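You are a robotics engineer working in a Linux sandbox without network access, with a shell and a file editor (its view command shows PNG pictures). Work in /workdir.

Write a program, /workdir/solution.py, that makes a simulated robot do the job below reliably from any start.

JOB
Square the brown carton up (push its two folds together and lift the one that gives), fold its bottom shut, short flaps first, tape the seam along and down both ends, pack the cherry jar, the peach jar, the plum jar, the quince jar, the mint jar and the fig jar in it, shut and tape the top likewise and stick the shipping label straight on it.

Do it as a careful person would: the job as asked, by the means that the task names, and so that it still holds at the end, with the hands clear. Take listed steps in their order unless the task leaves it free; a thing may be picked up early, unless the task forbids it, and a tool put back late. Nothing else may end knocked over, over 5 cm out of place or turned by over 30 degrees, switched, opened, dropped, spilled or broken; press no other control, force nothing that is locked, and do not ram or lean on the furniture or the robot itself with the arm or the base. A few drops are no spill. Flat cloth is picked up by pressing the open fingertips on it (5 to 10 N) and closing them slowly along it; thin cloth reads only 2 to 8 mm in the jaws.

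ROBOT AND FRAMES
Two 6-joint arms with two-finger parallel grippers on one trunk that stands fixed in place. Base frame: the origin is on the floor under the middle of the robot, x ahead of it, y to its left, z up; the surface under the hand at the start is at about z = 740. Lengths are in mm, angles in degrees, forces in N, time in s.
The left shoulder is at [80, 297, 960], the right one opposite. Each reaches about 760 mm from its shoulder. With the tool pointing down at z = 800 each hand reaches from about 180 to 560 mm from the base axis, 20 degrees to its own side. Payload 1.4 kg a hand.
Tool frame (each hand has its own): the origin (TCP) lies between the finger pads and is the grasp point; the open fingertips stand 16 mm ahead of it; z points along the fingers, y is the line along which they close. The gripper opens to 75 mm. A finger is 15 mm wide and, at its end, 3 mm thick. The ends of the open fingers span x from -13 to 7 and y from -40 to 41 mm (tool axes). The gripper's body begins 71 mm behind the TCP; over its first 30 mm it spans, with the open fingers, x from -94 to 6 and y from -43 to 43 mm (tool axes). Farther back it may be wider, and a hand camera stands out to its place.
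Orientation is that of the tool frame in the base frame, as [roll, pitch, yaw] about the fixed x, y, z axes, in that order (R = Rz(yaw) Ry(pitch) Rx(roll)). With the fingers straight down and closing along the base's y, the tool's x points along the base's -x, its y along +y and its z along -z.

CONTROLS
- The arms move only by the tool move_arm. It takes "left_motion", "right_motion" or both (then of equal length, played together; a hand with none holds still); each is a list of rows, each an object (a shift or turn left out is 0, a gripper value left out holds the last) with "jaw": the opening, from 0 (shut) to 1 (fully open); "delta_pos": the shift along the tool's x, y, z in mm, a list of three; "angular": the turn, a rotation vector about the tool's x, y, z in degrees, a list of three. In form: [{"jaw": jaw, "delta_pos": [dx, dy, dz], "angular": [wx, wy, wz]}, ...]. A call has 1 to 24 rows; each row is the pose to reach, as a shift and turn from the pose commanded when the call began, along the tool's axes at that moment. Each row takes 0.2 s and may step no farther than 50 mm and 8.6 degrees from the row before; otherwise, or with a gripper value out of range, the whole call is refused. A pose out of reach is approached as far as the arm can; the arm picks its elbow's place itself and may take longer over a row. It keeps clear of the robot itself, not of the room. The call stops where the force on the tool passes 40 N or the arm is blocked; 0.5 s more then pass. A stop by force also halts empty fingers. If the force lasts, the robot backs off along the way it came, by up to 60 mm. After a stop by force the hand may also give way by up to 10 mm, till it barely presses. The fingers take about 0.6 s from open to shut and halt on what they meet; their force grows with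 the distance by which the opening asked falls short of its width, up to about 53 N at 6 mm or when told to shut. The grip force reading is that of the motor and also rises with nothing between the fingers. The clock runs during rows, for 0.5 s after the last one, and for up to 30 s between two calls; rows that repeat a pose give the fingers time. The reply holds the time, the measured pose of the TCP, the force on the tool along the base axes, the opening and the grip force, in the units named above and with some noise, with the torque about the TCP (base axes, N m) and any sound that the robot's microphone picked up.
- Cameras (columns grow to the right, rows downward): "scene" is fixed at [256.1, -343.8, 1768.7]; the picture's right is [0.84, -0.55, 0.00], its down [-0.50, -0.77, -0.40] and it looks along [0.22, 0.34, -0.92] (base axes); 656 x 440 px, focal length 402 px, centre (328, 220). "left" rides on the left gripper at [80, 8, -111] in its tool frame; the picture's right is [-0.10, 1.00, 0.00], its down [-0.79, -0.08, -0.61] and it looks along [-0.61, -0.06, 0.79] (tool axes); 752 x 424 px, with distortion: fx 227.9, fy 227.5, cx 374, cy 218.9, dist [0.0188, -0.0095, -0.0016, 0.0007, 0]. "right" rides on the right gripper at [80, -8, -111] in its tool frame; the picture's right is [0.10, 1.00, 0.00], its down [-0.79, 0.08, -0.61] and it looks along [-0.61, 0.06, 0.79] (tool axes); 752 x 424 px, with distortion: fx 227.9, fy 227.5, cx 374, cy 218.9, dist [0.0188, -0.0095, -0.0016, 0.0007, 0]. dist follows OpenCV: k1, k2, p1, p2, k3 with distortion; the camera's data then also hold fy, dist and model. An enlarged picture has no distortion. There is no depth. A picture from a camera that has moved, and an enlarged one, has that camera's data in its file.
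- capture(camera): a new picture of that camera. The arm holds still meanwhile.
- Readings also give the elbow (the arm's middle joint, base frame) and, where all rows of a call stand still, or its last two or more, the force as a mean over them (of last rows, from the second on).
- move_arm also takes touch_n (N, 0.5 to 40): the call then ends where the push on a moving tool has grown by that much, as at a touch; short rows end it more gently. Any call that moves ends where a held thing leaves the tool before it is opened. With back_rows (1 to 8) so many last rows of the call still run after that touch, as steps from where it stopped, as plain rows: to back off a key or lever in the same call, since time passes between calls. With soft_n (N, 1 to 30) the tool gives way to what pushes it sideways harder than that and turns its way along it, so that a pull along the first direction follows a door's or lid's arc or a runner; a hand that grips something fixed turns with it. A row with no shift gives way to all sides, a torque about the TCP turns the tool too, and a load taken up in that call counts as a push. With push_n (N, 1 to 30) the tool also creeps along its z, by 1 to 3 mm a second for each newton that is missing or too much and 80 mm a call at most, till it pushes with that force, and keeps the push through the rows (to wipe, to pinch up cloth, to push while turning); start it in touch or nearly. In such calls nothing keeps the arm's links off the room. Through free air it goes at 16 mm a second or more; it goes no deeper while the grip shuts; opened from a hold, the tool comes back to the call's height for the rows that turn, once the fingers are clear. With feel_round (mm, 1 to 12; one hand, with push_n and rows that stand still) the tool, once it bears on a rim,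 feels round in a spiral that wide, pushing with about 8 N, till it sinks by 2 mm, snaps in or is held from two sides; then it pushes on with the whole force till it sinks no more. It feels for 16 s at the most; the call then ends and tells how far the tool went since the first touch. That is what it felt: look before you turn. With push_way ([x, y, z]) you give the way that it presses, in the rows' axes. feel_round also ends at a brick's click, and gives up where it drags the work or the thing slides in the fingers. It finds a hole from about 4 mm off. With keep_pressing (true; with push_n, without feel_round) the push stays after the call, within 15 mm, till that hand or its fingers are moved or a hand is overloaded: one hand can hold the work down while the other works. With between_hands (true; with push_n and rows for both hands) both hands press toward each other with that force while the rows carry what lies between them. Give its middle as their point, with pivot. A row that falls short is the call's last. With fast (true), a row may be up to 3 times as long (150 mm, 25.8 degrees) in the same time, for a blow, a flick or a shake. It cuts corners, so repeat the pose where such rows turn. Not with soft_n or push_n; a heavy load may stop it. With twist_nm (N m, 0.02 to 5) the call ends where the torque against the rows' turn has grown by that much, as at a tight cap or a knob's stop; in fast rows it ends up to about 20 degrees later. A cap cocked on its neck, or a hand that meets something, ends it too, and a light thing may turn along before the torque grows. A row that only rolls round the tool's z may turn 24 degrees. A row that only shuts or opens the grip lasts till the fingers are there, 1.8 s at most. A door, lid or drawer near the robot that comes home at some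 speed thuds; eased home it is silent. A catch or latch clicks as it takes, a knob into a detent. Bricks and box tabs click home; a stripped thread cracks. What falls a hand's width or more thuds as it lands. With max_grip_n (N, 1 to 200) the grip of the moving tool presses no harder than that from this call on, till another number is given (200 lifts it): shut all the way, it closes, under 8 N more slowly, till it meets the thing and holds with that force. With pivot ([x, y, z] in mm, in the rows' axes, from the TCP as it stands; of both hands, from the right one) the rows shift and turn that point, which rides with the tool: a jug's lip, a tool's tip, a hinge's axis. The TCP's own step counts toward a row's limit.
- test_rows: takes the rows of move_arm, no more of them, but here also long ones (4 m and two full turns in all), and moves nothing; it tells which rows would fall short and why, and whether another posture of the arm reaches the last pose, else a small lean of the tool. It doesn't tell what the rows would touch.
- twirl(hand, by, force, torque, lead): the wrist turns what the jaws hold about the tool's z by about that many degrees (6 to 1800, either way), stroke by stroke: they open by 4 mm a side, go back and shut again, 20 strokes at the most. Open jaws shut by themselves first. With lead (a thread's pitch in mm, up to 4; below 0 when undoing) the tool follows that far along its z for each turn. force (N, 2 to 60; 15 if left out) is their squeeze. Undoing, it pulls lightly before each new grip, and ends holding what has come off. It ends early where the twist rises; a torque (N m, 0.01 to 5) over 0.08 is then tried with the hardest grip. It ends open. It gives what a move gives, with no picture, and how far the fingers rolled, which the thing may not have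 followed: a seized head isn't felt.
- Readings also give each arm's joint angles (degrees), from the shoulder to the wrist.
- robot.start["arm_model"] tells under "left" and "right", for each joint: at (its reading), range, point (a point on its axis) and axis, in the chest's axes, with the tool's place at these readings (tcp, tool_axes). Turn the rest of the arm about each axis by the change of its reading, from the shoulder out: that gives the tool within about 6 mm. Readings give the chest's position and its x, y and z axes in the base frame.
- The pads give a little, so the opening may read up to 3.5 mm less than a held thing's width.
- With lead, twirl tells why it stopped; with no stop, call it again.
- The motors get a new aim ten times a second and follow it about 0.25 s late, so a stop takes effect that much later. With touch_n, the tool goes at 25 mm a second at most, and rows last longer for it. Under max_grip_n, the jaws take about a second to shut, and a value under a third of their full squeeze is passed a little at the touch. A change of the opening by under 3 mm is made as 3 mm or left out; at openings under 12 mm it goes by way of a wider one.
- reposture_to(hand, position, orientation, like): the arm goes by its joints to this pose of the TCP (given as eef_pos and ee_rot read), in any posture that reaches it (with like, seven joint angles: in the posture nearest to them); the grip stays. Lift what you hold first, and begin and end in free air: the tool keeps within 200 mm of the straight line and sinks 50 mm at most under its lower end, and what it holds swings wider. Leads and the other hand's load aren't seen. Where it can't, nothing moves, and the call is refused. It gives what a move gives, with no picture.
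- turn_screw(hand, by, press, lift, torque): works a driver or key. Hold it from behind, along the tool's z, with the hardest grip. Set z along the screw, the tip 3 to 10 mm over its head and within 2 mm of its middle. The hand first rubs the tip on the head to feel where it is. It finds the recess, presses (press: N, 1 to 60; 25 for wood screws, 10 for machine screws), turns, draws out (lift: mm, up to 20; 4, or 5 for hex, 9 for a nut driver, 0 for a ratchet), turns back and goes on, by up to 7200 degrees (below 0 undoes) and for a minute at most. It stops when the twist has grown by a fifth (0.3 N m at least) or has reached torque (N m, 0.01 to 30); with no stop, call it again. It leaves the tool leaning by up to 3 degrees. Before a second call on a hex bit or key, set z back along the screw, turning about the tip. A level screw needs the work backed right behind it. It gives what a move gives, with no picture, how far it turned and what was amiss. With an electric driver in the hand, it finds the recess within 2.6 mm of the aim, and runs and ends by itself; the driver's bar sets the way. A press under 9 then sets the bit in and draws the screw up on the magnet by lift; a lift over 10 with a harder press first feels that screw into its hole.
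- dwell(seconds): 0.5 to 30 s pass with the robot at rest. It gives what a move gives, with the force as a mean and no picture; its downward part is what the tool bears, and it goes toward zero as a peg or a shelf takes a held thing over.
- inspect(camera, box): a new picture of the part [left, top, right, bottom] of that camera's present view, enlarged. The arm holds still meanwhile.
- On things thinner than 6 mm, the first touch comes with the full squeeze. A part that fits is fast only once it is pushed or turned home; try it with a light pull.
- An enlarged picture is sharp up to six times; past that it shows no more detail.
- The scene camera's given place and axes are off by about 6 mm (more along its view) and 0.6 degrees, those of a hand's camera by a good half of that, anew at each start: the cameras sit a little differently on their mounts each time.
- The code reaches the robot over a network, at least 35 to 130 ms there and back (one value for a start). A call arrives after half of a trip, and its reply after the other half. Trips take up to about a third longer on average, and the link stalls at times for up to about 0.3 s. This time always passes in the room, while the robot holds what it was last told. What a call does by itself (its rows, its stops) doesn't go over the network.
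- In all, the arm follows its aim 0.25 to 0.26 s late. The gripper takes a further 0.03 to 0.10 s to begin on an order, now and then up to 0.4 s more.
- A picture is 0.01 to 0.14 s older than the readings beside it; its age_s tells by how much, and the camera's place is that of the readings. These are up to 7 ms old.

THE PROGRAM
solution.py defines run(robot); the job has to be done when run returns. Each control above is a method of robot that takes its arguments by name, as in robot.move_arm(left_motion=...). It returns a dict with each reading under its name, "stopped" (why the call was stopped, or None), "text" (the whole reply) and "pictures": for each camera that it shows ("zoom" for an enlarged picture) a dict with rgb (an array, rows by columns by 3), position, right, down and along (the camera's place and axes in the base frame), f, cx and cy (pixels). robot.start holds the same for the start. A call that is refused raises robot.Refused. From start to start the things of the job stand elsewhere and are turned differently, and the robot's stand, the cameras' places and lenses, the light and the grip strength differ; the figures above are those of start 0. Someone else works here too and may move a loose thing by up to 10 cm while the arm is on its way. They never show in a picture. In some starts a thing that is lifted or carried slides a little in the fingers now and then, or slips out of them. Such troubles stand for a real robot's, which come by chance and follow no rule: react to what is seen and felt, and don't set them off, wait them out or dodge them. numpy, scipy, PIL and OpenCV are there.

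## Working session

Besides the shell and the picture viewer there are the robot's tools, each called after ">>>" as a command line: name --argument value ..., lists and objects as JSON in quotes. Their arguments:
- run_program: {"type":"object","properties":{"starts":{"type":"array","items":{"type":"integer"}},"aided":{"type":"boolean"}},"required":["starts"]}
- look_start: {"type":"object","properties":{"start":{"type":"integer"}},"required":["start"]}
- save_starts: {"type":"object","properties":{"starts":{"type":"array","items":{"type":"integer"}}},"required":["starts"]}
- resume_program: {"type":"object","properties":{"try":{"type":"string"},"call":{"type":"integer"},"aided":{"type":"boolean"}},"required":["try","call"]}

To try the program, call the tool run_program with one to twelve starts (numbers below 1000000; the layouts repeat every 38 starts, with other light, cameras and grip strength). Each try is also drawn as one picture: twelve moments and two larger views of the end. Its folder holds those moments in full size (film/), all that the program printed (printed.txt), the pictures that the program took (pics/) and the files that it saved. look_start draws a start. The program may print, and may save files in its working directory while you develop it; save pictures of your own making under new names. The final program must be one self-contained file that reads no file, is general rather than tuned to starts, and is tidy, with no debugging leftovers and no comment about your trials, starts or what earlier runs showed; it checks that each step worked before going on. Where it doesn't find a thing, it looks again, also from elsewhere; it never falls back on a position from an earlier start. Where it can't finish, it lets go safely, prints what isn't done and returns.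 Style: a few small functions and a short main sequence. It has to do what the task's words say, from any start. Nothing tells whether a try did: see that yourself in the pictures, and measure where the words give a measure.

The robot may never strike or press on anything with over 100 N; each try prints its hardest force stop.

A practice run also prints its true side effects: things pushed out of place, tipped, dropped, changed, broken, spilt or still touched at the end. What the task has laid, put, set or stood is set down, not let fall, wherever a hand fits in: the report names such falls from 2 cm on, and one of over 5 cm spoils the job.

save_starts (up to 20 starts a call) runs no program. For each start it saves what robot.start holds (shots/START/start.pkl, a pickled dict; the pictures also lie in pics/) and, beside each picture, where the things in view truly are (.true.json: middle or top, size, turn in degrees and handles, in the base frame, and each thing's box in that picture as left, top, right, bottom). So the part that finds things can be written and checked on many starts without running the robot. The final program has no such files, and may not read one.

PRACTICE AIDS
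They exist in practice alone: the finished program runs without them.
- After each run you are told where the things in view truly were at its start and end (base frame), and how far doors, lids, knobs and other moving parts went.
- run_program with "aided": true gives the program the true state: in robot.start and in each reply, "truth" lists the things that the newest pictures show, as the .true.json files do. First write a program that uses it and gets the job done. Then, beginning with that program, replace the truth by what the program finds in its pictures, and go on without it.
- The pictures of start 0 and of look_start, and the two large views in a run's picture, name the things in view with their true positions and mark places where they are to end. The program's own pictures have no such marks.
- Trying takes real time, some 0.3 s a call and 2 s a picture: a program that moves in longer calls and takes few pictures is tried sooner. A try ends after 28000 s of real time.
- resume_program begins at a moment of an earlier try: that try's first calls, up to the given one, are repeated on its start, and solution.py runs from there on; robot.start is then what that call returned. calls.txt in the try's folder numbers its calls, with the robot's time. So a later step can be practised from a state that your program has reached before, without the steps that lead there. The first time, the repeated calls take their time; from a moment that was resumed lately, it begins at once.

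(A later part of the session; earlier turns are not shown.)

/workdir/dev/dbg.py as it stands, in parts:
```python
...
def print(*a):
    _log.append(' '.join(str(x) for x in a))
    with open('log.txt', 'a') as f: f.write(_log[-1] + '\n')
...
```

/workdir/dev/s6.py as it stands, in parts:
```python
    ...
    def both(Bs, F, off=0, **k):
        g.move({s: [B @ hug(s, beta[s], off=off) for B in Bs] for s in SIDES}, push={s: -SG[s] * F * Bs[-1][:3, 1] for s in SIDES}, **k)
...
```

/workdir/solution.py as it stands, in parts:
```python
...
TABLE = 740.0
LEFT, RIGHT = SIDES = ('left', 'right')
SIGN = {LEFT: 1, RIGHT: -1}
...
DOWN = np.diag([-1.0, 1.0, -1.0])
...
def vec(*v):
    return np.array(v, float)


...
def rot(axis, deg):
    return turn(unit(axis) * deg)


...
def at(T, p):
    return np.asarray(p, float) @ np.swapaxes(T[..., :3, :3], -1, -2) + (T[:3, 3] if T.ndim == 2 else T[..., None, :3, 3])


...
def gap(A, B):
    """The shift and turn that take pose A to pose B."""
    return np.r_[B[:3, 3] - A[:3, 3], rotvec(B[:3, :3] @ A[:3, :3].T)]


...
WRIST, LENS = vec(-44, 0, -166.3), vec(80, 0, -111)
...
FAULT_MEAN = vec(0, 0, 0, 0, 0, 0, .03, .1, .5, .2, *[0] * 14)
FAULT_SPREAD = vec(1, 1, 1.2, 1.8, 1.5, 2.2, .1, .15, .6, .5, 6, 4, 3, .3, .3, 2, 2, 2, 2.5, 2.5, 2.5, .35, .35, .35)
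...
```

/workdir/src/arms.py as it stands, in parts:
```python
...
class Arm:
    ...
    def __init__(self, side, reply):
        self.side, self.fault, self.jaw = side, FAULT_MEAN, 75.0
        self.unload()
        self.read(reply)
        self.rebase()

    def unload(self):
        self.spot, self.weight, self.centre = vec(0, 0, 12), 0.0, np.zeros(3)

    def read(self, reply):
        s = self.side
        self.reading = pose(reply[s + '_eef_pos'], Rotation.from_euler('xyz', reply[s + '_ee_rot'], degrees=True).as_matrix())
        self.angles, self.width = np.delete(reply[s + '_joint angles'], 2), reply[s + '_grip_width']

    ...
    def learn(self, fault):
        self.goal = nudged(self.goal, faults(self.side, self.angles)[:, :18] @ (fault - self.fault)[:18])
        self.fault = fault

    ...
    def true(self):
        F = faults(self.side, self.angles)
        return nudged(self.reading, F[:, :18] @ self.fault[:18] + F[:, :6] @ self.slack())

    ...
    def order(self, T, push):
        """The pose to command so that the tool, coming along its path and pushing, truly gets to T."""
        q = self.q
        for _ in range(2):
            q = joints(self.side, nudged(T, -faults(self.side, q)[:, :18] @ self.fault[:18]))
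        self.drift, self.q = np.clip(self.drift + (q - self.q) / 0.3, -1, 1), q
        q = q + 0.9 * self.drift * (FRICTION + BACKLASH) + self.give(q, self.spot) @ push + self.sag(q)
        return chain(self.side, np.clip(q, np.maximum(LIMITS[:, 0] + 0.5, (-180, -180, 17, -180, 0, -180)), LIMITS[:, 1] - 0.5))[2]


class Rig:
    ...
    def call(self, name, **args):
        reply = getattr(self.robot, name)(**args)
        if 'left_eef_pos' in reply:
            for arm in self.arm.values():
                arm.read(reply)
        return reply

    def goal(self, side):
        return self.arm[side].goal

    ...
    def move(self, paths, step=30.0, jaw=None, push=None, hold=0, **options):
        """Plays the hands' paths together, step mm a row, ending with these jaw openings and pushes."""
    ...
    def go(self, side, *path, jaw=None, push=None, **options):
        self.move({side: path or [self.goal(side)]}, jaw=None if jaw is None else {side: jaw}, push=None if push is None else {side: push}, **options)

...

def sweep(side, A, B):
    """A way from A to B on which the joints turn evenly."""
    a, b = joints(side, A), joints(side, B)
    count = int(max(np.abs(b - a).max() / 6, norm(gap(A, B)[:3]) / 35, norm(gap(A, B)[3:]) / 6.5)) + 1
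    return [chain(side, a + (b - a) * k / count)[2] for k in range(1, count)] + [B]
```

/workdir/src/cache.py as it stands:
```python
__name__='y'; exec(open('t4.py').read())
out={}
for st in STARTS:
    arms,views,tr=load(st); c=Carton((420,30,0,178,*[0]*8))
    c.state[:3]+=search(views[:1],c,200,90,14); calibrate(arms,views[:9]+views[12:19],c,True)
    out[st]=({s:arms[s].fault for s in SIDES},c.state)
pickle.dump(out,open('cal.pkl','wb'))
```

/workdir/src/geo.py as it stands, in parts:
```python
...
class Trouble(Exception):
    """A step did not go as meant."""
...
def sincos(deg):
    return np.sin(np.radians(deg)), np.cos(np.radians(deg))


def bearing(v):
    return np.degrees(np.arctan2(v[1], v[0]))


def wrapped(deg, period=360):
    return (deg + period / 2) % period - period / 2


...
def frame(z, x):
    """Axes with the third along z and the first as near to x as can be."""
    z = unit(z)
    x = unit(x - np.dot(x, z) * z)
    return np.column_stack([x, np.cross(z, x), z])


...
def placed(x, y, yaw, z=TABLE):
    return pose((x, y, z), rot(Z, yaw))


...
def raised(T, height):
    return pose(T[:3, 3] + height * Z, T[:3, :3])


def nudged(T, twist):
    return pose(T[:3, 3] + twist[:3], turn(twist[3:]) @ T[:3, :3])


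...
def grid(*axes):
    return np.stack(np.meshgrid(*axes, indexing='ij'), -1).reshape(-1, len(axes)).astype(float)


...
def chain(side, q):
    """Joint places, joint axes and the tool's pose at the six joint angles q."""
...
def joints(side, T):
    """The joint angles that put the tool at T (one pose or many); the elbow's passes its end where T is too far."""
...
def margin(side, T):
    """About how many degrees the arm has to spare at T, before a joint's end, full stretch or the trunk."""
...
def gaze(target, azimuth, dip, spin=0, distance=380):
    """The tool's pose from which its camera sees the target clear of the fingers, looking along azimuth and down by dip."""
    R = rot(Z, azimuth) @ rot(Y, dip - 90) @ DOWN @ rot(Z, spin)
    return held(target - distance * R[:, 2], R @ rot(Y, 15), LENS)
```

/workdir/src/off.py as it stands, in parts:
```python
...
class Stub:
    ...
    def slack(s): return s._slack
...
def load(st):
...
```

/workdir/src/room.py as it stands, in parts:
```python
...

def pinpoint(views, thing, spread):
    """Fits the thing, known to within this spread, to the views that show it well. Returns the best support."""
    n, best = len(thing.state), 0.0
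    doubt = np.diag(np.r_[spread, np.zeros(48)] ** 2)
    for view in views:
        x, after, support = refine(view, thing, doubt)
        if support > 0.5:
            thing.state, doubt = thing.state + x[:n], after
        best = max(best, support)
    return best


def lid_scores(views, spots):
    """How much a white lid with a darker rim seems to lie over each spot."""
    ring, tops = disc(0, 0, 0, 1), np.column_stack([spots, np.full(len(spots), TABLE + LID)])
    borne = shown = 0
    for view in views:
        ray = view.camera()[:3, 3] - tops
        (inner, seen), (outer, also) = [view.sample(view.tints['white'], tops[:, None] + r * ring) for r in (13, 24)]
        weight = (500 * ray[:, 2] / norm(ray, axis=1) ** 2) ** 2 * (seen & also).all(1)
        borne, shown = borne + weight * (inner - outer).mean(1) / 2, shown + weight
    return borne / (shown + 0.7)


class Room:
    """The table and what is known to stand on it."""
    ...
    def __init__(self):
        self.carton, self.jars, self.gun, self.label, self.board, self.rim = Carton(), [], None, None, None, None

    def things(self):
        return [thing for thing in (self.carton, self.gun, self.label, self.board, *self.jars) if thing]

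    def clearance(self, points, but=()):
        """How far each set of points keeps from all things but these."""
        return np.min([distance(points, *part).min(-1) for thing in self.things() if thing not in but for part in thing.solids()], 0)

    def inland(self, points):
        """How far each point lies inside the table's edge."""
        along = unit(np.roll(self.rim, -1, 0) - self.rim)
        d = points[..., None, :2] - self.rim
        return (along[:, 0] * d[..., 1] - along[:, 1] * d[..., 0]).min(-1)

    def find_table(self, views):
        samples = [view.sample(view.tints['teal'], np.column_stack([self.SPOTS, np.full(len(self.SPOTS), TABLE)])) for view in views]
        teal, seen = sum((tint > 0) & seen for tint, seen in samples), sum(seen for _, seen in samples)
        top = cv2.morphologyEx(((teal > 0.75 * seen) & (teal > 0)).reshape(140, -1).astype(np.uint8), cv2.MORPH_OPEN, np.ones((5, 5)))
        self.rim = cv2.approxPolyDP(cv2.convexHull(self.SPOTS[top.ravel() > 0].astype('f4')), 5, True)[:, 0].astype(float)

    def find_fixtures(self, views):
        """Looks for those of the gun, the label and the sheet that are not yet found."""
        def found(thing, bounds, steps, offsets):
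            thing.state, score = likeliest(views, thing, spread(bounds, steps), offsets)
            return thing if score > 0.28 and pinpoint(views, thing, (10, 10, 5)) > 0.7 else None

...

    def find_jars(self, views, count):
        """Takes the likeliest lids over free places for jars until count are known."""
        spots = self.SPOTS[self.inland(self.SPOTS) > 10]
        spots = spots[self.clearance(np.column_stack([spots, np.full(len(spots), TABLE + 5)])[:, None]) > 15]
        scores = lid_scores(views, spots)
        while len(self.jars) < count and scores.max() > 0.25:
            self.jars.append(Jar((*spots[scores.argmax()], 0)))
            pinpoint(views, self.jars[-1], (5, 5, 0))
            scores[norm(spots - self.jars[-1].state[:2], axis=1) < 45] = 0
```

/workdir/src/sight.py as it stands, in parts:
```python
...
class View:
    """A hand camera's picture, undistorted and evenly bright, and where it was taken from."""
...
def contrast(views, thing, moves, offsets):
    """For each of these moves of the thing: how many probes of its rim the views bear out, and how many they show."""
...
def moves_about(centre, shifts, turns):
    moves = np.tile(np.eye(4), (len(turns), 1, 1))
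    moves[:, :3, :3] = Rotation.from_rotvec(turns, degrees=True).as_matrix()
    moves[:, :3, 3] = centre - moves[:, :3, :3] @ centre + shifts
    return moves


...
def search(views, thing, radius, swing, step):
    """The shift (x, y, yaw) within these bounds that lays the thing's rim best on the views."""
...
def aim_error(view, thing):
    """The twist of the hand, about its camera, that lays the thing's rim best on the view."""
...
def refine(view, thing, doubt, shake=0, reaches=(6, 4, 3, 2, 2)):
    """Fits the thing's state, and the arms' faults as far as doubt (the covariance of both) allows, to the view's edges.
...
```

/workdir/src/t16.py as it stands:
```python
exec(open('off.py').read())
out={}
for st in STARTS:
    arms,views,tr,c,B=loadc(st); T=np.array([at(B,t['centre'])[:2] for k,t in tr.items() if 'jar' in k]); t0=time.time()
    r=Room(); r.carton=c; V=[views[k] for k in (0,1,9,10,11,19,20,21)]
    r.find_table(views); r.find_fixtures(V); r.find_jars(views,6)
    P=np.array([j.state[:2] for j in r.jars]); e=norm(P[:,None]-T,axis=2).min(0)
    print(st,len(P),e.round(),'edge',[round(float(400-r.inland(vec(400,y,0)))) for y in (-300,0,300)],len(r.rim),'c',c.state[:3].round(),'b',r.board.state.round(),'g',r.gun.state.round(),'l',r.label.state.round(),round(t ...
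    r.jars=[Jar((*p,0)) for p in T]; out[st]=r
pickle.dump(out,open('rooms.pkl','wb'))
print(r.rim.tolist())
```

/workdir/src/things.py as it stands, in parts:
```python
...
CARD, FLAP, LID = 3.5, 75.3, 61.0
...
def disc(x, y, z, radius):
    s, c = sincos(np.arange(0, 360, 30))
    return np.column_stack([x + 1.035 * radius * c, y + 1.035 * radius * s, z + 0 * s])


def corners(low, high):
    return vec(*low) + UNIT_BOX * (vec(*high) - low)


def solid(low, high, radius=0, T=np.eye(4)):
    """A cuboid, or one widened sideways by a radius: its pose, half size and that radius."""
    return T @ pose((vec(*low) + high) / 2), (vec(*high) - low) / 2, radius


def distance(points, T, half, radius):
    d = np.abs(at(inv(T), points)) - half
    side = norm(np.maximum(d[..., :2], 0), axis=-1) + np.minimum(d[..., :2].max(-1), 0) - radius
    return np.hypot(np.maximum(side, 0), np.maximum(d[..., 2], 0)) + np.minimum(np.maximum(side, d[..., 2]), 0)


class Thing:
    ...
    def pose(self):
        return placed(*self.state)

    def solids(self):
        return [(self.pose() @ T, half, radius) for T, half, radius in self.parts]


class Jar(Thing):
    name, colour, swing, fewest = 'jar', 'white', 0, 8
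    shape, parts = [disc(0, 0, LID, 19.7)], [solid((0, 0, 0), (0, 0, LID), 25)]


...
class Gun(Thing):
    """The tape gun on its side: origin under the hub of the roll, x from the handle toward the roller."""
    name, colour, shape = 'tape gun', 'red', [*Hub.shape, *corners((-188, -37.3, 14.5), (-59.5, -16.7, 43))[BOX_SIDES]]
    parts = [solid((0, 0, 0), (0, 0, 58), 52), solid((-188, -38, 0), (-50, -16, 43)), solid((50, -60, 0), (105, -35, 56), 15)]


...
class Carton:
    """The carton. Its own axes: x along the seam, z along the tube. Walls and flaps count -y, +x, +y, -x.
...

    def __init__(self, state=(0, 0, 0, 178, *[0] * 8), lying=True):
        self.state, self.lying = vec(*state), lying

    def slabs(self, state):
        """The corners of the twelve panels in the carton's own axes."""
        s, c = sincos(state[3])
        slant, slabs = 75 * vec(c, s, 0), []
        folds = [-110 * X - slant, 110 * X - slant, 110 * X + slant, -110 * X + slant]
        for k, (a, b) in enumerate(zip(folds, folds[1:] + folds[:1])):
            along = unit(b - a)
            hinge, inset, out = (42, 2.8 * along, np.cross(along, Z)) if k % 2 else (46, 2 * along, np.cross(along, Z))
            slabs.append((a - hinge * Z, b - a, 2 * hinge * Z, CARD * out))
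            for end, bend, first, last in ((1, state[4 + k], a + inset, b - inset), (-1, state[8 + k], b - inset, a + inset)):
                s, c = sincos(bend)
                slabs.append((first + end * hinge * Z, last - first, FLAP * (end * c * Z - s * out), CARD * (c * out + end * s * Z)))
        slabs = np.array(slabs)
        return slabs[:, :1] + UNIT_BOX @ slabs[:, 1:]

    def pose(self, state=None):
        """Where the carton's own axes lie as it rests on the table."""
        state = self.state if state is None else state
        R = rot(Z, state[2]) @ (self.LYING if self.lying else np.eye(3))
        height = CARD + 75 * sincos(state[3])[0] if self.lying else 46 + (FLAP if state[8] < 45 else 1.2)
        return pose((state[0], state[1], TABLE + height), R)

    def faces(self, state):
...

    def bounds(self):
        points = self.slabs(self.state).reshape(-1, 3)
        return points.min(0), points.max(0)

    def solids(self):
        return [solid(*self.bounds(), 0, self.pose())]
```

```bash
cd /workdir/src; export OMP_NUM_THREADS=1
python3 - <<'E'
s=open('things.py').read()
s=s.replace('''    def __init__(self, state=(0, 0, 0, 178, *[0] * 8), lying=True):
        self.state, self.lying = vec(*state), lying
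''','''    def __init__(self, state=(0, 0, 0, 178, *[0] * 8)):
        self.state, self.axes = vec(*state), self.LYING
''')
s=s.replace('''                slabs.append((first + end * hinge * Z, last - first, FLAP * (end * c * Z - s * out), CARD * (c * out + end * s * Z)))
''','''                thickness = CARD * (c * out + end * s * Z)
                slabs.append((first + end * hinge * Z + (CARD * out - thickness) / 2, last - first, FLAP * (end * c * Z - s * out), thickness))
''')
s=s.replace('''        R = rot(Z, state[2]) @ (self.LYING if self.lying else np.eye(3))
        height = CARD + 75 * sincos(state[3])[0] if self.lying else 46 + (FLAP if state[8] < 45 else 1.2)
        return pose((state[0], state[1], TABLE + height), R)
''','''        return placed(*state[:3], TABLE - (self.slabs(state) @ self.axes[2]).min()) @ pose((0, 0, 0), self.axes)
''')
s=s.replace('''    def bounds(self):
        points = self.slabs(self.state).reshape(-1, 3)
        return points.min(0), points.max(0)

    def solids(self):
        return [solid(*self.bounds(), 0, self.pose())]
''','''    def bounds(self):
        points = self.slabs(self.state).reshape(-1, 3)
        return points.min(0), points.max(0)

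    def solids(self):
        return [solid(*self.bounds(), 0, self.pose())]

    def spread(self):
        """How well its state is known before a fit; flaps that it rests on or that lie flat are taken as they are."""
        return vec(6, 6, 3, *[0] * 9) if self.state[3] > 172 else vec(6, 6, 3, 3, *[5] * 4, *[0] * 4)
''')
s=s.replace('''    def solids(self):
        return [(self.pose() @ T, half, radius) for T, half, radius in self.parts]
''','''    def solids(self):
        return [(self.pose() @ T, half, radius) for T, half, radius in self.parts]

    def spread(self):
        return vec(7, 7, self.swing / 10)
''')
s=s.replace('''def solid(low''','''def skin(low, high):
    """Points on the edges of a cuboid."""
    spots = grid(*[np.linspace(0, 1, 5)] * 3)
    return vec(*low) + spots[(spots % 1 == 0).sum(1) > 1] * (vec(*high) - low)


def solid(low''')
open('things.py','w').write(s)

s=open('room.py').read()
s=s.replace('''def pinpoint(views, thing, spread):
    """Fits the thing, known to within this spread, to the views that show it well. Returns the best support."""
    n, best = len(thing.state), 0.0
    doubt = np.diag(np.r_[spread, np.zeros(48)] ** 2)
''','''def pinpoint(views, thing):
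    """Fits the thing, whose state is nearly right, to the views that show it well. Returns the best support."""
    n, best = len(thing.state), 0.0
    doubt = np.diag(np.r_[thing.spread(), np.zeros(48)] ** 2)
''')
s=s.replace("pinpoint(views, thing, (10, 10, 5))","pinpoint(views, thing)").replace("pinpoint(views, self.jars[-1], (5, 5, 0))","pinpoint(views, self.jars[-1])")
s=s.replace('''def lid_scores''','''def refind(views, thing):
    """Fits a known thing anew, where it was or moved off by a hand's width. Returns whether the views show it."""
    before, fits = thing.state, []
    for radius, swing, step in ((12, 6, 4), (120, thing.swing, 8)):
        thing.state = before + np.r_[search(views, thing, radius, swing, step), np.zeros(len(before) - 3)]
        fits.append((pinpoint(views, thing), thing.state))
        if fits[-1][0] > 0.8:
            break
    support, thing.state = max(fits + [(0.6, before)], key=lambda fit: fit[0])
    return support > 0.6


def lid_scores''')
s=s.replace('''    def clearance(self, points, but=()):
        """How far each set of points keeps from all things but these."""
        return np.min([distance(points, *part).min(-1) for thing in self.things() if thing not in but for part in thing.solids()], 0)
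''','''    def clearance(self, points, but=(), radii=0):
        """How far each set of points, or balls, keeps from all things but these."""
        return np.min([(distance(points, *part) - radii).min(-1) for thing in self.things() if thing not in but for part in thing.solids()], 0)
''')
open('room.py','w').write(s)

s=open('arms.py').read()
s=s.replace('''        self.spot, self.weight, self.centre = vec(0, 0, 12), 0.0, np.zeros(3)
''','''        self.spot, self.weight, self.centre, self.load = vec(0, 0, 12), 0.0, np.zeros(3), np.zeros((0, 3))
''')
s=s.replace("        return nudged(self.reading, F[:, :18] @ self.fault[:18] + F[:, :6] @ self.slack())","        return nudged(self.reading, F[:, :18] @ self.fault[:18] + F[:, :6] @ self.slack()) @ self.fingers")
s=s.replace("        self.side, self.fault, self.jaw = side, FAULT_MEAN, 75.0\n","        self.side, self.fault, self.jaw, self.fingers = side, FAULT_MEAN, 75.0, pose((0, 1.8 * SIGN[side], -1))\n")
s=s.replace("joints(self.side, nudged(T, -faults","joints(self.side, nudged(T @ inv(self.fingers), -faults")
open('arms.py','w').write(s)
E
cat > plan.py <<'E'


# ---------------------------------------------------------------- keeping clear

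def hand_points(width):
    """Points on the skin of a hand with its jaws this wide open, in tool axes: 24 on the fingers, then the rest."""
    finger = np.vstack([np.linspace(FINGER[k], FINGER[k + 4], 3) for k in (1, 3, 5, 7)]) + (0, width / 2, 0)
    return np.vstack([finger, finger * (1, -1, 1), grid((-94, -60, -27, 7), (-44, 0, 44), (-68, -90)), grid((-75, -13), (-32, 32), (-125, -160, -195)), CAMERA])


def forearm(side, T):
    """Points along the middle of the forearm, from the elbow to the wrist."""
    q = joints(side, T)[..., None]
    (s, c), upper, fore = sincos(-SIGN[side] * q[..., 0, :]), sincos(q[..., 1, :]), sincos(q[..., 1, :] + q[..., 2, :] - 13.8)
    out, up = [264 * a + b * np.linspace(0, 252, 6) for a, b in zip(upper, fore)]
    return np.stack([60 + c * (20 + out), 300 * SIGN[side] + s * (20 + out), 960 + up], -1)


def limb(side, T, width, load=np.zeros((0, 3))):
    """Hand, load and forearm as balls: their centres and radii."""
    hand = at(T, np.vstack([hand_points(width), load]))
    return np.concatenate([hand, forearm(side, T)], -2), np.r_[np.zeros(hand.shape[-2]), [42] * 6]


def apart(one, other):
    """The gap between two limbs."""
    return (norm(one[0][..., None, :] - other[0][..., None, :, :], axis=-1) - one[1][:, None] - other[1]).min((-1, -2))


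def frames(spots, z=TABLE):
    """The poses of these rows of x, y and yaw."""
    return moves_about(np.zeros(3), spots * (1, 1, 0) + z * Z, spots * Z)


def mirrored(side, target, azimuth, dip, spin, distance):
    """A gaze that is given for the left hand, for either hand."""
    k = SIGN[side]
    return gaze(vec(*target) * (1, k, 1), k * azimuth, dip, k * spin, distance)


REST = {side: mirrored(side, (440, 20, 790), -58, 43, 0, 540) for side in SIDES}
OTHER = {LEFT: RIGHT, RIGHT: LEFT}


class Cell(Rig):
    """The robot in its room."""

    def __init__(self, robot):
        super().__init__(robot)
        self.room = Room()

    def view(self, side):
        return View(self.arm[side], self.arm[OTHER[side]], self.call('capture', camera=side)['pictures'][side])

    def ease(self, side, poses, but=(), width=0):
        """About how many degrees or double millimetres the arm has to spare at each pose, before its limits, the table or a thing."""
        centres, radii = limb(side, poses, width)
        return np.minimum(margin(side, poses), np.minimum(self.room.clearance(centres, but, radii), centres[..., 24:, 2].min(-1) - TABLE + 6) / 2)

    def easiest(self, side, options, but=(), width=0, costs=0, enough=15):
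        """The index and ease of the best of these options, each of which is some poses that are all needed."""
        eases = self.ease(side, np.array(options), but, width).min(1)
        best = (np.minimum(eases, enough) - costs).argmax()
        return best, eases[best]

    def freedom(self, side, poses, width):
        """How far the arm and its load keep from the table, the things and the other arm at each pose."""
        other = self.arm[OTHER[side]]
        centres, radii = own = limb(side, poses, width, self.arm[side].load)
        gaps = self.room.clearance(centres, (), radii), centres[..., 2].min(-1) - TABLE, apart(own, limb(other.side, other.goal, other.jaw, other.load)) - 25
        return np.min(gaps, 0)

    def travel(self, side, T, jaw=None):
        """Takes the hand to T through free air."""
        A, width = self.goal(side), max(self.arm[side].jaw, jaw or 0)
        exits, entries = [[[]] + [[B] for B in (raised(E, 40), raised(E, 90), raised(E, 160), E @ pose((0, 0, -70)), sweep(side, E, REST[side], 2)[0])
                                  if margin(side, B) > 3] for E in (A, T)]

        def rated(stops):
            path = np.array([P for a, b in zip([A] + stops, stops + [T]) for P in sweep(side, a, b)])
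            room = np.minimum(self.freedom(side, path, width), 6 * margin(side, path) + 10)
            return (np.maximum(28 - room, 0) ** 2).sum() / 20 + len(path), room, path

        ways = [rated([])]
        if ways[0][1].min() < 28:
            ways += [rated(first + middle + last) for first in exits for last in entries for middle in ([], [REST[side]])]
        _, room, path = min(ways, key=lambda way: way[0])
        if room.min() < min(0, room[0], room[-1]) - 3:
            raise Trouble(f'the {side} hand has no free way')
        self.go(side, *path, jaw=jaw, push=(0, 0, 0), step=45)

    def rest(self, *sides):
        for side in sides or SIDES:
            self.travel(side, REST[side], jaw=None if len(self.arm[side].load) else 0)

    def look(self, side, target, distance=330):
        """A view of the target from the nearest good place."""
        azimuth = bearing(target - (60, 300 * SIGN[side], 0))
        options = [gaze(target, azimuth + a, dip, spin, distance + more) for a in (-30, 0, 30) for dip in (70, 60, 50, 40) for spin in (-40, 0, 40) for more in (0, 80)]
        costs = [(70 - dip) / 5 + more / 20 + (abs(a) + abs(spin)) / 60 for a in (-30, 0, 30) for dip in (70, 60, 50, 40) for spin in (-40, 0, 40) for more in (0, 80)]
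        self.travel(side, options[self.easiest(side, [[T] for T in options], costs=np.array(costs))[0]], jaw=None if len(self.arm[side].load) else 0)
        return self.view(side)

    def best_place(self, spots, z, needs, body, but, feet=None, costs=0):
        """Of these places for a thing, the one at which the hands' needs (side, pose in the thing's frame) and its body fit best, and how well."""
        places = frames(spots, z)
        scores = np.min([margin(side, places @ T) for side, T in needs], 0)
        if feet is not None:
            scores = np.minimum(scores, self.room.inland(at(places, feet)).min(1) / 2)
        rank = np.minimum(scores, 18) - costs
        best = (-np.inf, None, None)
        for part in np.array_split(np.argsort(-rank), len(rank) // 200 + 1):
            if rank[part[0]] <= best[0]:
                break
            eases = np.min([scores[part], self.room.clearance(at(places[part], body), but) / 2] + [self.ease(side, places[part] @ T, but) for side, T in needs], 0)
            merits = np.minimum(eases, 18) - (costs + 0 * rank)[part]
            best = max(best, (merits.max(), spots[part[merits.argmax()]], eases[merits.argmax()]), key=lambda entry: entry[0])
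        return best[1:]
E
python3 - <<'E'
s=open('/workdir/src/arms.py').read()
s=s.replace('''def sweep(side, A, B):
    """A way from A to B on which the joints turn evenly."""
    a, b = joints(side, A), joints(side, B)
    count = int(''','''def sweep(side, A, B, count=None):
    """A way from A to B on which the joints turn evenly."""
    a, b = joints(side, A), joints(side, B)
    count = count or int(''')
open('/workdir/src/arms.py','w').write(s)
E
python3 cache.py | cut -c1-100 | head -3; python3 t16.py | cut -c1-60 | head -3
cat > t20.py <<'E'
exec(open('off.py').read())
for s in SIDES: print(REST[s][:3,3],margin(s,REST[s]),joints(s,REST[s]))
t0=time.time()
for k in range(100): sweep(LEFT,REST[LEFT],pose((400,100,800),DOWN))
print(time.time()-t0)
q=vec(10,20,70,30,80,10); P,A,T=chain(LEFT,q); print(P[2:4],forearm(LEFT,T)[[0,-1]])
E
python3 t20.py
```

```text
0.99/4[0.99, 0.62] 0.92/2 0.95/6 1.00/5 0.88/12 0.99/7 0.94/3 0.83/3 0.90/3 0.99/2 0.98/3 0.99/2 1.0
0.96/2[0.96, 0.48] 1.00/2 0.99/5 0.99/1 0.96/12 0.97/2 0.97/1 0.88/6 0.94/1 0.91/2 0.91/6 0.87/5 1.0
1.00/0[1.0, 0.69] 0.97/2 0.90/5 0.89/7 0.87/5 0.97/1 0.94/2 0.96/3 0.98/6 0.90/4 0.97/5 0.92/1 0.98/
0 6 [2. 2. 3. 1. 3. 2.] edge [248, 247, 246] 8 c [470.  -1. 
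4 6 [1. 1. 6. 1. 4. 3.] edge [293, 290, 290] 8 c [474. -15. 
8 6 [2. 2. 2. 2. 1. 4.] edge [192, 194, 198] 7 c [340. -39. 
[ 297.8  247.5 1106.5] 2.282161913779177 [  2.6 -11.9  86.6  85.7  64.1 -50.9]
[ 297.8 -247.5 1106.5] 2.282161913779177 [  2.6 -11.9  86.6  85.7  64.1 -50.9]
0.30901527404785156
[[ 168.6  280.8 1208.1]
 [ 409.9  238.3 1268.1]] [[ 168.6  280.8 1208.1]
 [ 409.6  238.4 1268.2]]
```

```bash
cd /workdir/src; export OMP_NUM_THREADS=1
cat > t20.py <<'E'
exec(open('off.py').read())
for a in ((-58,43,0,540),(-55,38,0,540),(-50,40,0,540),(-58,36,0,520),(-52,42,0,520),(-50,38,0,560),(-55,40,-15,520),(-55,40,15,520)):
    T=mirrored(LEFT,(440,20,790),*a); print(a,T[:3,3],margin(LEFT,T).round(),joints(LEFT,T),at(T,LENS),at(T,hand_points(0)).min(0))
for a in (((270,430,770),70,66,0,330),((280,440,770),80,62,0,340),((260,420,770),90,60,0,330),((250,400,770),100,60,0,330),((250,400,770),60,60,30,330),((250,400,770),60,60,-30,330)):
    T=mirrored(LEFT,*a); print(a,T[:3,3],margin(LEFT,T).round(),joints(LEFT,T),at(T,LENS))
E
python3 t20.py
```

```text
(-58, 43, 0, 540) [ 297.8  247.5 1106.5] 2.0 [  2.6 -11.9  86.6  85.7  64.1 -50.9] [ 230.7  354.9 1158.3] [ 186.8  187.1 1089.3]
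(-55, 38, 0, 540) [ 270.9  261.5 1082. ] 8.0 [ -4.8 -22.4 101.2  80.5  58.6 -54. ] [ 195.9  368.6 1122.5] [ 150.   208.3 1065. ]
(-50, 40, 0, 540) [ 257.1  237.9 1092.1] 10.0 [  6.  -25.7 100.6  78.4  66.5 -38.4] [ 174.1  336.9 1137.1] [ 126.6  180.5 1074.9]
(-58, 36, 0, 520) [ 287.   264.8 1059.7] 12.0 [ -7.4 -20.4 105.8  75.9  55.1 -59.5] [ 217.1  376.8 1095.6] [ 172.2  215.8 1042.9]
(-52, 42, 0, 520) [ 280.6  224.  1088.4] 12.0 [ 10.2 -19.6  97.6  76.2  68.7 -36.9] [ 202.1  324.5 1137.9] [ 155.6  164.  1071.2]
(-50, 38, 0, 560) [ 240.4  257.9 1094.3] 5.0 [ -3.2 -29.  101.7  83.   61.2 -46.8] [ 156.3  358.  1134.8] [ 108.5  203.5 1077.3]
(-55, 40, -15, 520) [ 295.3  248.5 1077.9] 8.0 [ -3.  -12.8  95.6  80.1  58.2 -39.8] [ 211.5  346.3 1124.2] [ 165.5  205.1 1060.5]
(-55, 40, 15, 520) [ 274.7  234.1 1077.9] 16.0 [ 10.  -27.2 105.9  72.   68.8 -52.7] [ 211.5  346.3 1124.2] [ 168.1  170.5 1060.5]
((270, 430, 770), 70, 66, 0, 330) [257.1 394.4 974.4] 19.0 [-28.6 -10.8 114.7  69.4  95.9  41. ] [ 224.1  303.9 1071.5]
((280, 440, 770), 80, 62, 0, 340) [270.2 384.2 980. ] 17.0 [-23.  -11.4 113.6  70.6 100.9  56.3] [ 252.3  282.8 1070.2]
((260, 420, 770), 90, 60, 0, 330) [260.  361.  969.3] 16.0 [-16.8 -15.2 118.9  71.9 104.3  72.6] [ 260.   255.  1055.8]
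((250, 400, 770), 100, 60, 0, 330) [260.2 341.9 969.3] 12.0 [-11.7 -15.  118.7  75.9 105.   88.3] [ 278.7  237.5 1055.8]
((250, 400, 770), 60, 60, 30, 330) [238.7 331.9 966. ] 16.0 [ -0.4 -14.1 120.1  71.9 108.3  31.2] [ 167.5  257.1 1055.8]
((250, 400, 770), 60, 60, -30, 330) [196.7 356.2 966. ] 20.0 [-36.  -41.5 135.   68.   90.   52.1] [ 167.5  257.1 1055.8]
```

```bash
cd /workdir/src; export OMP_NUM_THREADS=1
sed -i 's/mirrored(side, (440, 20, 790), -58, 43, 0, 540)/mirrored(side, (440, 20, 790), -55, 40, 15, 520)/' plan.py
cat > survey.py <<'E'


# ---------------------------------------------------------------- looking round

CALIBRATION_GAZES = [((430, 20, 750), *way) for way in ((-50, 45, 90, 380), (-20, 45, -30, 380), (-20, 45, -90, 320), (-70, 75, -110, 320),
                                                        (-90, 40, -30, 320), (-60, 25, -60, 380), (-80, 30, 30, 380))]
SIDE_GAZES = [((560, 200, 770), -12, 52, 0, 400), ((520, 420, 770), 12, 52, 0, 400), ((260, 420, 770), 90, 60, 0, 340)]
MORE_GAZES = [((620, 60, 770), -25, 45, 0, 420), ((640, 400, 770), 10, 45, 0, 400), ((400, 540, 770), 45, 52, 0, 380), ((300, 150, 770), -80, 58, 0, 340)]


def calibrate(cell, view, doubt):
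    """Learns the arms' faults from a view of the flat carton. Returns the doubt that is left of both."""
    carton, before, unknown = cell.room.carton, cell.room.carton.state, doubt[0, 0] > 900

    def fit(shift, doubt):
        carton.state = before + np.r_[shift, np.zeros(9)]
        x, after, support = refine(view, carton, doubt, aim_error(view, carton), (14, 10, 6, 4, 3, 2, 2))
        return support * (x @ np.linalg.pinv(doubt, 1e-9) @ x < 60), carton.state + x[:12], x[12:], after

    fits = [fit((0, 0, yaw), doubt) for yaw in ((0, 180) if unknown else (0,))]
    if max(entry[0] for entry in fits) < 0.7:
        carton.state = before
        shift = search([view], carton, 130, 45, 10)
        moved = [fit(shift + (0, 0, yaw), doubt + np.diag(np.r_[50, 50, 10, np.zeros(57)] ** 2)) for yaw in ((0, 180) if unknown else (0,))]
        fits += [entry for entry in moved if entry[0] > 0.8]
    _, carton.state, change, after = max(fits + [(0.75 if unknown else 0.55, before, np.zeros(48), doubt)], key=lambda entry: entry[0])
    for side, part in zip(SIDES, change.reshape(2, 24)):
        cell.arm[side].learn(cell.arm[side].fault + part)
    return after


def tour(cell, side, gazes):
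    for way in gazes:
        cell.go(side, *sweep(side, cell.goal(side), mirrored(side, *way)), step=45)
        yield cell.view(side)
    cell.go(side, *sweep(side, cell.goal(side), REST[side]), step=45)


def survey(cell):
    """Calibrates both arms on the flat carton and finds the things."""
    room = cell.room
    cell.move({side: sweep(side, cell.goal(side), REST[side]) for side in SIDES}, jaw=dict.fromkeys(SIDES, 0), step=45)
    views = [cell.view(side) for side in SIDES]
    room.carton = Carton((420, 30, 0, 178, *[0] * 8))
    room.carton.state[:3] += search(views, room.carton, 200, 90, 14)
    doubt = np.diag(np.r_[50, 50, 10, np.zeros(9), FAULT_SPREAD, FAULT_SPREAD] ** 2)
    for view in views:
        doubt = calibrate(cell, view, doubt)
    close = []
    for side in SIDES:
        for k, view in enumerate(tour(cell, side, CALIBRATION_GAZES + SIDE_GAZES)):
            if k < len(CALIBRATION_GAZES):
                doubt = calibrate(cell, view, doubt)
            (close if k < len(CALIBRATION_GAZES) else views).append(view)
    if doubt[0, 0] > 100:
        raise Trouble('the flat carton was not found')
    room.carton.state[2] = wrapped(room.carton.state[2])
    room.find_table(views + close)
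    for more in ([], MORE_GAZES):
        views += [view for side in SIDES if more for view in tour(cell, side, more)]
        room.find_fixtures(views)
        room.find_jars(views + close, 6)
        if room.gun and room.label and len(room.jars) == 6:
            room.gun_home = Gun(room.gun.state)
            return
    raise Trouble('not all things were found')


def fit_flaps(views, carton, flaps):
    """Gives each of these flaps the bend that the views bear out clearly better than the expected one."""
    def score(k, bend):
        carton.state[4 + k] = bend
        borne, shown = contrast(views, carton, np.eye(4)[None], (4, 8))
        return borne[0] - 0.3 * shown[0]

    for k in flaps:
        expected = carton.state[4 + k]
        carton.state[4 + k] = max([expected, *range(-20, 95, 8)], key=lambda bend: score(k, bend) - abs(bend - expected) / 20 - 2 * (bend != expected))


def see_carton(cell, *sides):
    """Takes these hands (or both) to rest and finds the carton anew from there, else from nearer."""
    carton, sides = cell.room.carton, sides or SIDES
    cell.rest(*sides)
    views = [cell.view(side) for side in sides]
    for side in (*sides, None):
        refind(views, carton)
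        if carton.state[3] < 172:
            fit_flaps(views, carton, range(4))
        if refind(views, carton):
            return carton
        if side:
            views.append(cell.look(side, carton.pose()[:3, 3], 400))
            cell.rest(side)
    raise Trouble('the carton was not found')
E
cat > fetch.py <<'E'


# ---------------------------------------------------------------- picking up and putting down

def take(cell, side, thing, choose, opening, width):
    """Picks a thing up with the grip that choose gives for its present place. Returns the tool's pose in the thing's frame."""
    arm = cell.arm[side]
    for _ in range(4):
        T = choose()
        cell.travel(side, raised(T, 70), jaw=opening)
        grip = inv(thing.pose()) @ T
        if not cell.room.renew([cell.view(side)], thing) and not cell.room.renew([cell.look(side, T[:3, 3])], thing):
            raise Trouble(f'the {thing.name} was not found')
        if norm(gap(cell.goal(side), raised(thing.pose() @ grip, 70))[:3]) < 12:
            T = thing.pose() @ grip
            cell.go(side, raised(T, 40), T, step=14, hold=1)
            grip = inv(thing.pose()) @ arm.true()
            if abs(cell.grip(side, 0) - width) > 6:
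                raise Trouble(f'the {thing.name} is not in the fingers')
            cell.load(side, thing, grip)
            cell.go(side, raised(T, 12), step=8)
            return grip
    raise Trouble(f'the {thing.name} does not keep still')


def put(cell, side, place, opening):
    """Sets what the hand holds down at this x, y and yaw."""
    arm = cell.arm[side]
    T = placed(*place) @ arm.grip
    cell.travel(side, raised(T, 18))
    cell.go(side, raised(T, -1), step=5, hold=1)
    cell.release(side, place, opening)
    cell.go(side, raised(T, 70), step=18)


def jar_grips(side, spot, leans):
    azimuth = bearing(spot[:2] - (60, 300 * SIGN[side]))
    ways = [(lean, yaw) for lean in leans for yaw in (range(-105, 106, 15) if lean == 0 else (-25, 0, 25))]
    return [pose((*spot[:2], TABLE + 55 - lean / 8), rot(Z, azimuth + yaw) @ rot(Y, -lean) @ DOWN) for lean, yaw in ways], np.array(ways)


def jar_grip(cell, side, jar, leans=(0, 15, 30, 40, 50, 57, 64)):
    """The best grip on a jar, upright if that can be, and its ease."""
    grips, ways = jar_grips(side, jar.state, leans)
    best, ease = cell.easiest(side, [[T, raised(T, 70)] for T in grips], [jar], 68, ways[:, 0] / 10 + np.abs(ways[:, 1]) / 100, 9)
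    return grips[best], ease


def astray(spots):
    """How far jars at these spots are from the store left of the work, where the left hand can take them from above."""
    reach = norm(spots[..., :2] - (60, 300), axis=-1)
    return np.maximum(345 - spots[..., 1], 0) / 3 + np.maximum(reach - 425, 0)


def store_jar(cell, side, jar):
    """Moves a jar to the store, or as far toward it as this hand can."""
    grip = take(cell, side, jar, lambda: jar_grip(cell, side, jar)[0], 68, 49)
    spots = grid(np.arange(240, 640, 15), np.arange(-100, 600, 15), range(-75, 76, 15))
    spots[:, 2] -= bearing(grip[:3, 1]) - 90
    spots[:, 2] += np.degrees(np.arctan2(spots[:, 1] - 300 * SIGN[side], spots[:, 0] - 60))
    costs = astray(spots - (0, 25, 0)) / 8 + norm(spots[:, :2] - (380, 520), axis=1) / 150
    place, ease = cell.best_place(spots, TABLE, [(side, grip), (side, raised(grip, 70))], disc(0, 0, 30, 36), [jar], disc(0, 0, 0, 25), costs, 68, 9)
    put(cell, side, place if ease > 2 else jar.state, 68)


def clear_jars(cell):
    """Stores the jars that stand in the way of the work or too far off to be packed."""
    for _ in range(14):
        strays = [jar for jar in cell.room.jars if astray(jar.state) > 0 or jar_grip(cell, LEFT, jar, (0,))[1] < 2]
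        if not strays:
            return
        eases = {(side, jar): min(jar_grip(cell, side, jar)[1], 7) - 5 * (side == RIGHT) + astray(jar.state) / 500 for side in SIDES for jar in strays}
        side, jar = max(eases, key=eases.get)
        cell.rest(OTHER[side])
        store_jar(cell, side, jar)
    raise Trouble('the jars are still in the way')


# The gun is moved with the hand's camera toward its butt, but can only be worked with the camera toward its roller.
CARRY_GRIPS = [pose((-125 + lean, -27, 23), rot(Y, -lean) @ DOWN) for lean in (20, 10, 0)]
WORK_GRIP = pose((-75.5, -27, 25), rot(Y, -25) @ DOWN @ rot(Z, 180))


def take_gun(cell, grips, *places):
    """Takes the gun by the one of these grips that best suits where it lies and these other places."""
    gun = cell.room.gun

    def choose():
        options = [[raised(G @ grip, h) for G in (gun.pose(), *places) for h in (0, 70)] for grip in grips]
        return options[cell.easiest(RIGHT, options, [gun, cell.room.gun_home], 55, np.arange(len(grips)) / 2, 8)[0]][0]

    return take(cell, RIGHT, gun, choose, 55, 21.5)


def gun_park(cell, grips):
    """A place for the gun off to the right that suits these grips and the working grip."""
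    gun, spots = cell.room.gun, grid(np.arange(200, 620, 15), np.arange(-660, -150, 15), range(-180, 180, 10))
    costs = np.maximum(at(frames(spots), gun.outline())[..., 1].max(1) + 400, 0) / 15
    needs = [(RIGHT, raised(grip, h)) for grip in grips + [WORK_GRIP] for h in (0, 70)]
    return cell.best_place(spots, TABLE, needs, gun.outline(), [gun], disc(0, 0, 0, 60), costs, 55, 12)[0]


def park_gun(cell):
    """Lays the gun out of the way, turned so that it can be taken for work."""
    grip = take_gun(cell, CARRY_GRIPS)
    put(cell, RIGHT, gun_park(cell, [grip]), 55)
    cell.rest(RIGHT)


def return_gun(cell):
    home, cell.room.kept = cell.room.gun_home, None
    take_gun(cell, CARRY_GRIPS, home.pose())
    put(cell, RIGHT, home.state, 55)
E
python3 - <<'E'
s=open('plan.py').read()
s=s.replace("def best_place(self, spots, z, needs, body, but, feet=None, costs=0):","def best_place(self, spots, z, needs, body, but, feet, costs=0, width=0, enough=18):")
s=s.replace('''        scores = np.min([margin(side, places @ T) for side, T in needs], 0)
        if feet is not None:
            scores = np.minimum(scores, self.room.inland(at(places, feet)).min(1) / 2)
        rank = np.minimum(scores, 18) - costs
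''','''        scores = np.min([margin(side, places @ T) for side, T in needs] + [self.room.inland(at(places, feet)).min(1) / 2], 0)
        costs = costs + 0 * scores
        rank = merit(scores, enough) - costs
''')
s=s.replace("self.ease(side, places[part] @ T, but)","self.ease(side, places[part] @ T, but, width)")
s=s.replace("merits = np.minimum(eases, 18) - (costs + 0 * rank)[part]","merits = merit(eases, enough) - costs[part]")
s=s.replace("best = (np.minimum(eases, enough) - costs).argmax()","best = (merit(eases, enough) - costs).argmax()")
s=s.replace('''def frames(spots''','''def merit(ease, enough):
    """Ease counts for nothing past enough, and much where it is scant."""
    return np.minimum(ease, enough) + 8 * np.minimum(ease - 4, 0)


def frames(spots''')
s=s.replace('''    def ease(self, side''','''    def load(self, side, thing, grip):
        """Notes that the hand holds the thing, with the tool at grip in the thing's frame."""
        arm = self.arm[side]
        arm.thing, arm.grip, arm.load = thing, grip, at(inv(grip), thing.outline())
        arm.weight, arm.centre = thing.weight, at(inv(grip), thing.centre)
        self.room.lifted.append(thing)

    def release(self, side, place, opening):
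        """Lets go of what the hand holds, which now stands at this x, y and yaw."""
        arm = self.arm[side]
        arm.thing.state = vec(*place)
        self.room.lifted.remove(arm.thing)
        arm.unload()
        self.grip(side, opening)

    def ease(self, side''')
s=s.replace('''        A, width = self.goal(side), max(self.arm[side].jaw, jaw or 0)
''','''        A, width = self.goal(side), max(self.arm[side].jaw, jaw or 0)
        if norm(gap(A, T)) < 0.1 and jaw in (None, self.arm[side].jaw):
            return
''')
s=s.replace("jaw=None if len(self.arm[side].load) else 0","jaw=None if self.arm[side].thing else 0")
s=s.replace('''        options = [gaze(target, azimuth + a, dip, spin, distance + more) for a in (-30, 0, 30) for dip in (70, 60, 50, 40) for spin in (-40, 0, 40) for more in (0, 80)]
        costs = [(70 - dip) / 5 + more / 20 + (abs(a) + abs(spin)) / 60 for a in (-30, 0, 30) for dip in (70, 60, 50, 40) for spin in (-40, 0, 40) for more in (0, 80)]
        self.travel(side, options[self.easiest(side, [[T] for T in options], costs=np.array(costs))[0]], jaw=None if self.arm[side].thing else 0)
''','''        ways = grid((-30, 0, 30), (70, 60, 50, 40), (-40, 0, 40), (0, 80))
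        options = [[gaze(target, azimuth + aside, dip, spin, distance + more)] for aside, dip, spin, more in ways]
        self.travel(side, options[self.easiest(side, options, costs=np.abs(ways - (0, 70, 0, 0)) @ (0.02, 0.2, 0.02, 0.05))[0]][0])
''')
open('plan.py','w').write(s)
s=open('arms.py').read()
s=s.replace("self.spot, self.weight, self.centre, self.load = vec(0, 0, 12), 0.0, np.zeros(3), np.zeros((0, 3))","self.thing, self.grip, self.load = None, None, np.zeros((0, 3))\n        self.spot, self.weight, self.centre = vec(0, 0, 12), 0.0, np.zeros(3)")
open('arms.py','w').write(s)
s=open('things.py').read()
s=s.replace('''    def spread(self):
        return vec(7, 7, self.swing / 10)
''','''    def outline(self):
        """Points on its skin, in its own axes."""
        rings = [at(T, corners(-half, half)[:, None] + disc(0, 0, 0, radius)) for T, half, radius in self.parts]
        return np.unique(np.concatenate(rings).reshape(-1, 3).round(), axis=0)

    def spread(self):
        return vec(7, 7, self.swing / 10)
''')
s=s.replace("    shape, parts = [disc(0, 0, LID, 19.7)]","    weight, centre = 1.5, (0, 0, 30)\n    shape, parts = [disc(0, 0, LID, 19.7)]")
s=s.replace("    parts = [solid((0, 0, 0), (0, 0, 58), 52)","    weight, centre = 4.5, (-2.5, -12, 29)\n    parts = [solid((0, 0, 0), (0, 0, 58), 52)")
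s=s.replace("solid((50, -60, 0), (105, -35, 56), 15)]","solid((40, -75, 0), (120, -20, 56))]").replace("solid((-188, -38, 0), (-50, -16, 43))","solid((-188, -38, 10), (-50, -16, 43))")
open('things.py','w').write(s)
s=open('room.py').read()
s=s.replace('''        self.carton, self.jars, self.gun, self.label, self.board, self.rim = Carton(), [], None, None, None, None
''','''        self.carton = self.gun = self.gun_home = self.kept = self.label = self.board = self.rim = None
        self.jars, self.lifted = [], []
''')
s=s.replace("for thing in (self.carton, self.gun, self.label, self.board, *self.jars) if thing]","for thing in (self.carton, self.gun, self.kept, self.label, self.board, *self.jars) if thing and thing not in self.lifted]")
a=s.index('    def find_jars')
s=s[:a]+'''    def likeliest_lid(self, views, spots, but=()):
        """The free one of these spots over which the views best show a lid, and how well they do."""
        spots = spots[(self.inland(spots) > 10) & (self.clearance(np.column_stack([spots, np.full(len(spots), TABLE + 5)])[:, None], but) > 15)]
        scores = lid_scores(views, spots)
        return (vec(*spots[scores.argmax()], 0), scores.max()) if len(spots) else (None, 0)

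    def find_jars(self, views, count):
        while len(self.jars) < count:
            state, score = self.likeliest_lid(views, self.SPOTS)
            if score < 0.25:
                break
            self.jars.append(Jar(state))
            pinpoint(views, self.jars[-1])

    def renew(self, views, thing):
        """Finds a known thing anew; returns whether the views show it."""
        if thing not in self.jars:
            return refind(views, thing)
        for radius in (12, 130):
            state, score = self.likeliest_lid(views, thing.state[:2] + spread((radius, radius), (3, 3)), [thing])
            if score > 0.3:
                thing.state = state
                pinpoint(views, thing)
                return True
        return False
'''
open('room.py','w').write(s)
E
```

```text
(no output)
```

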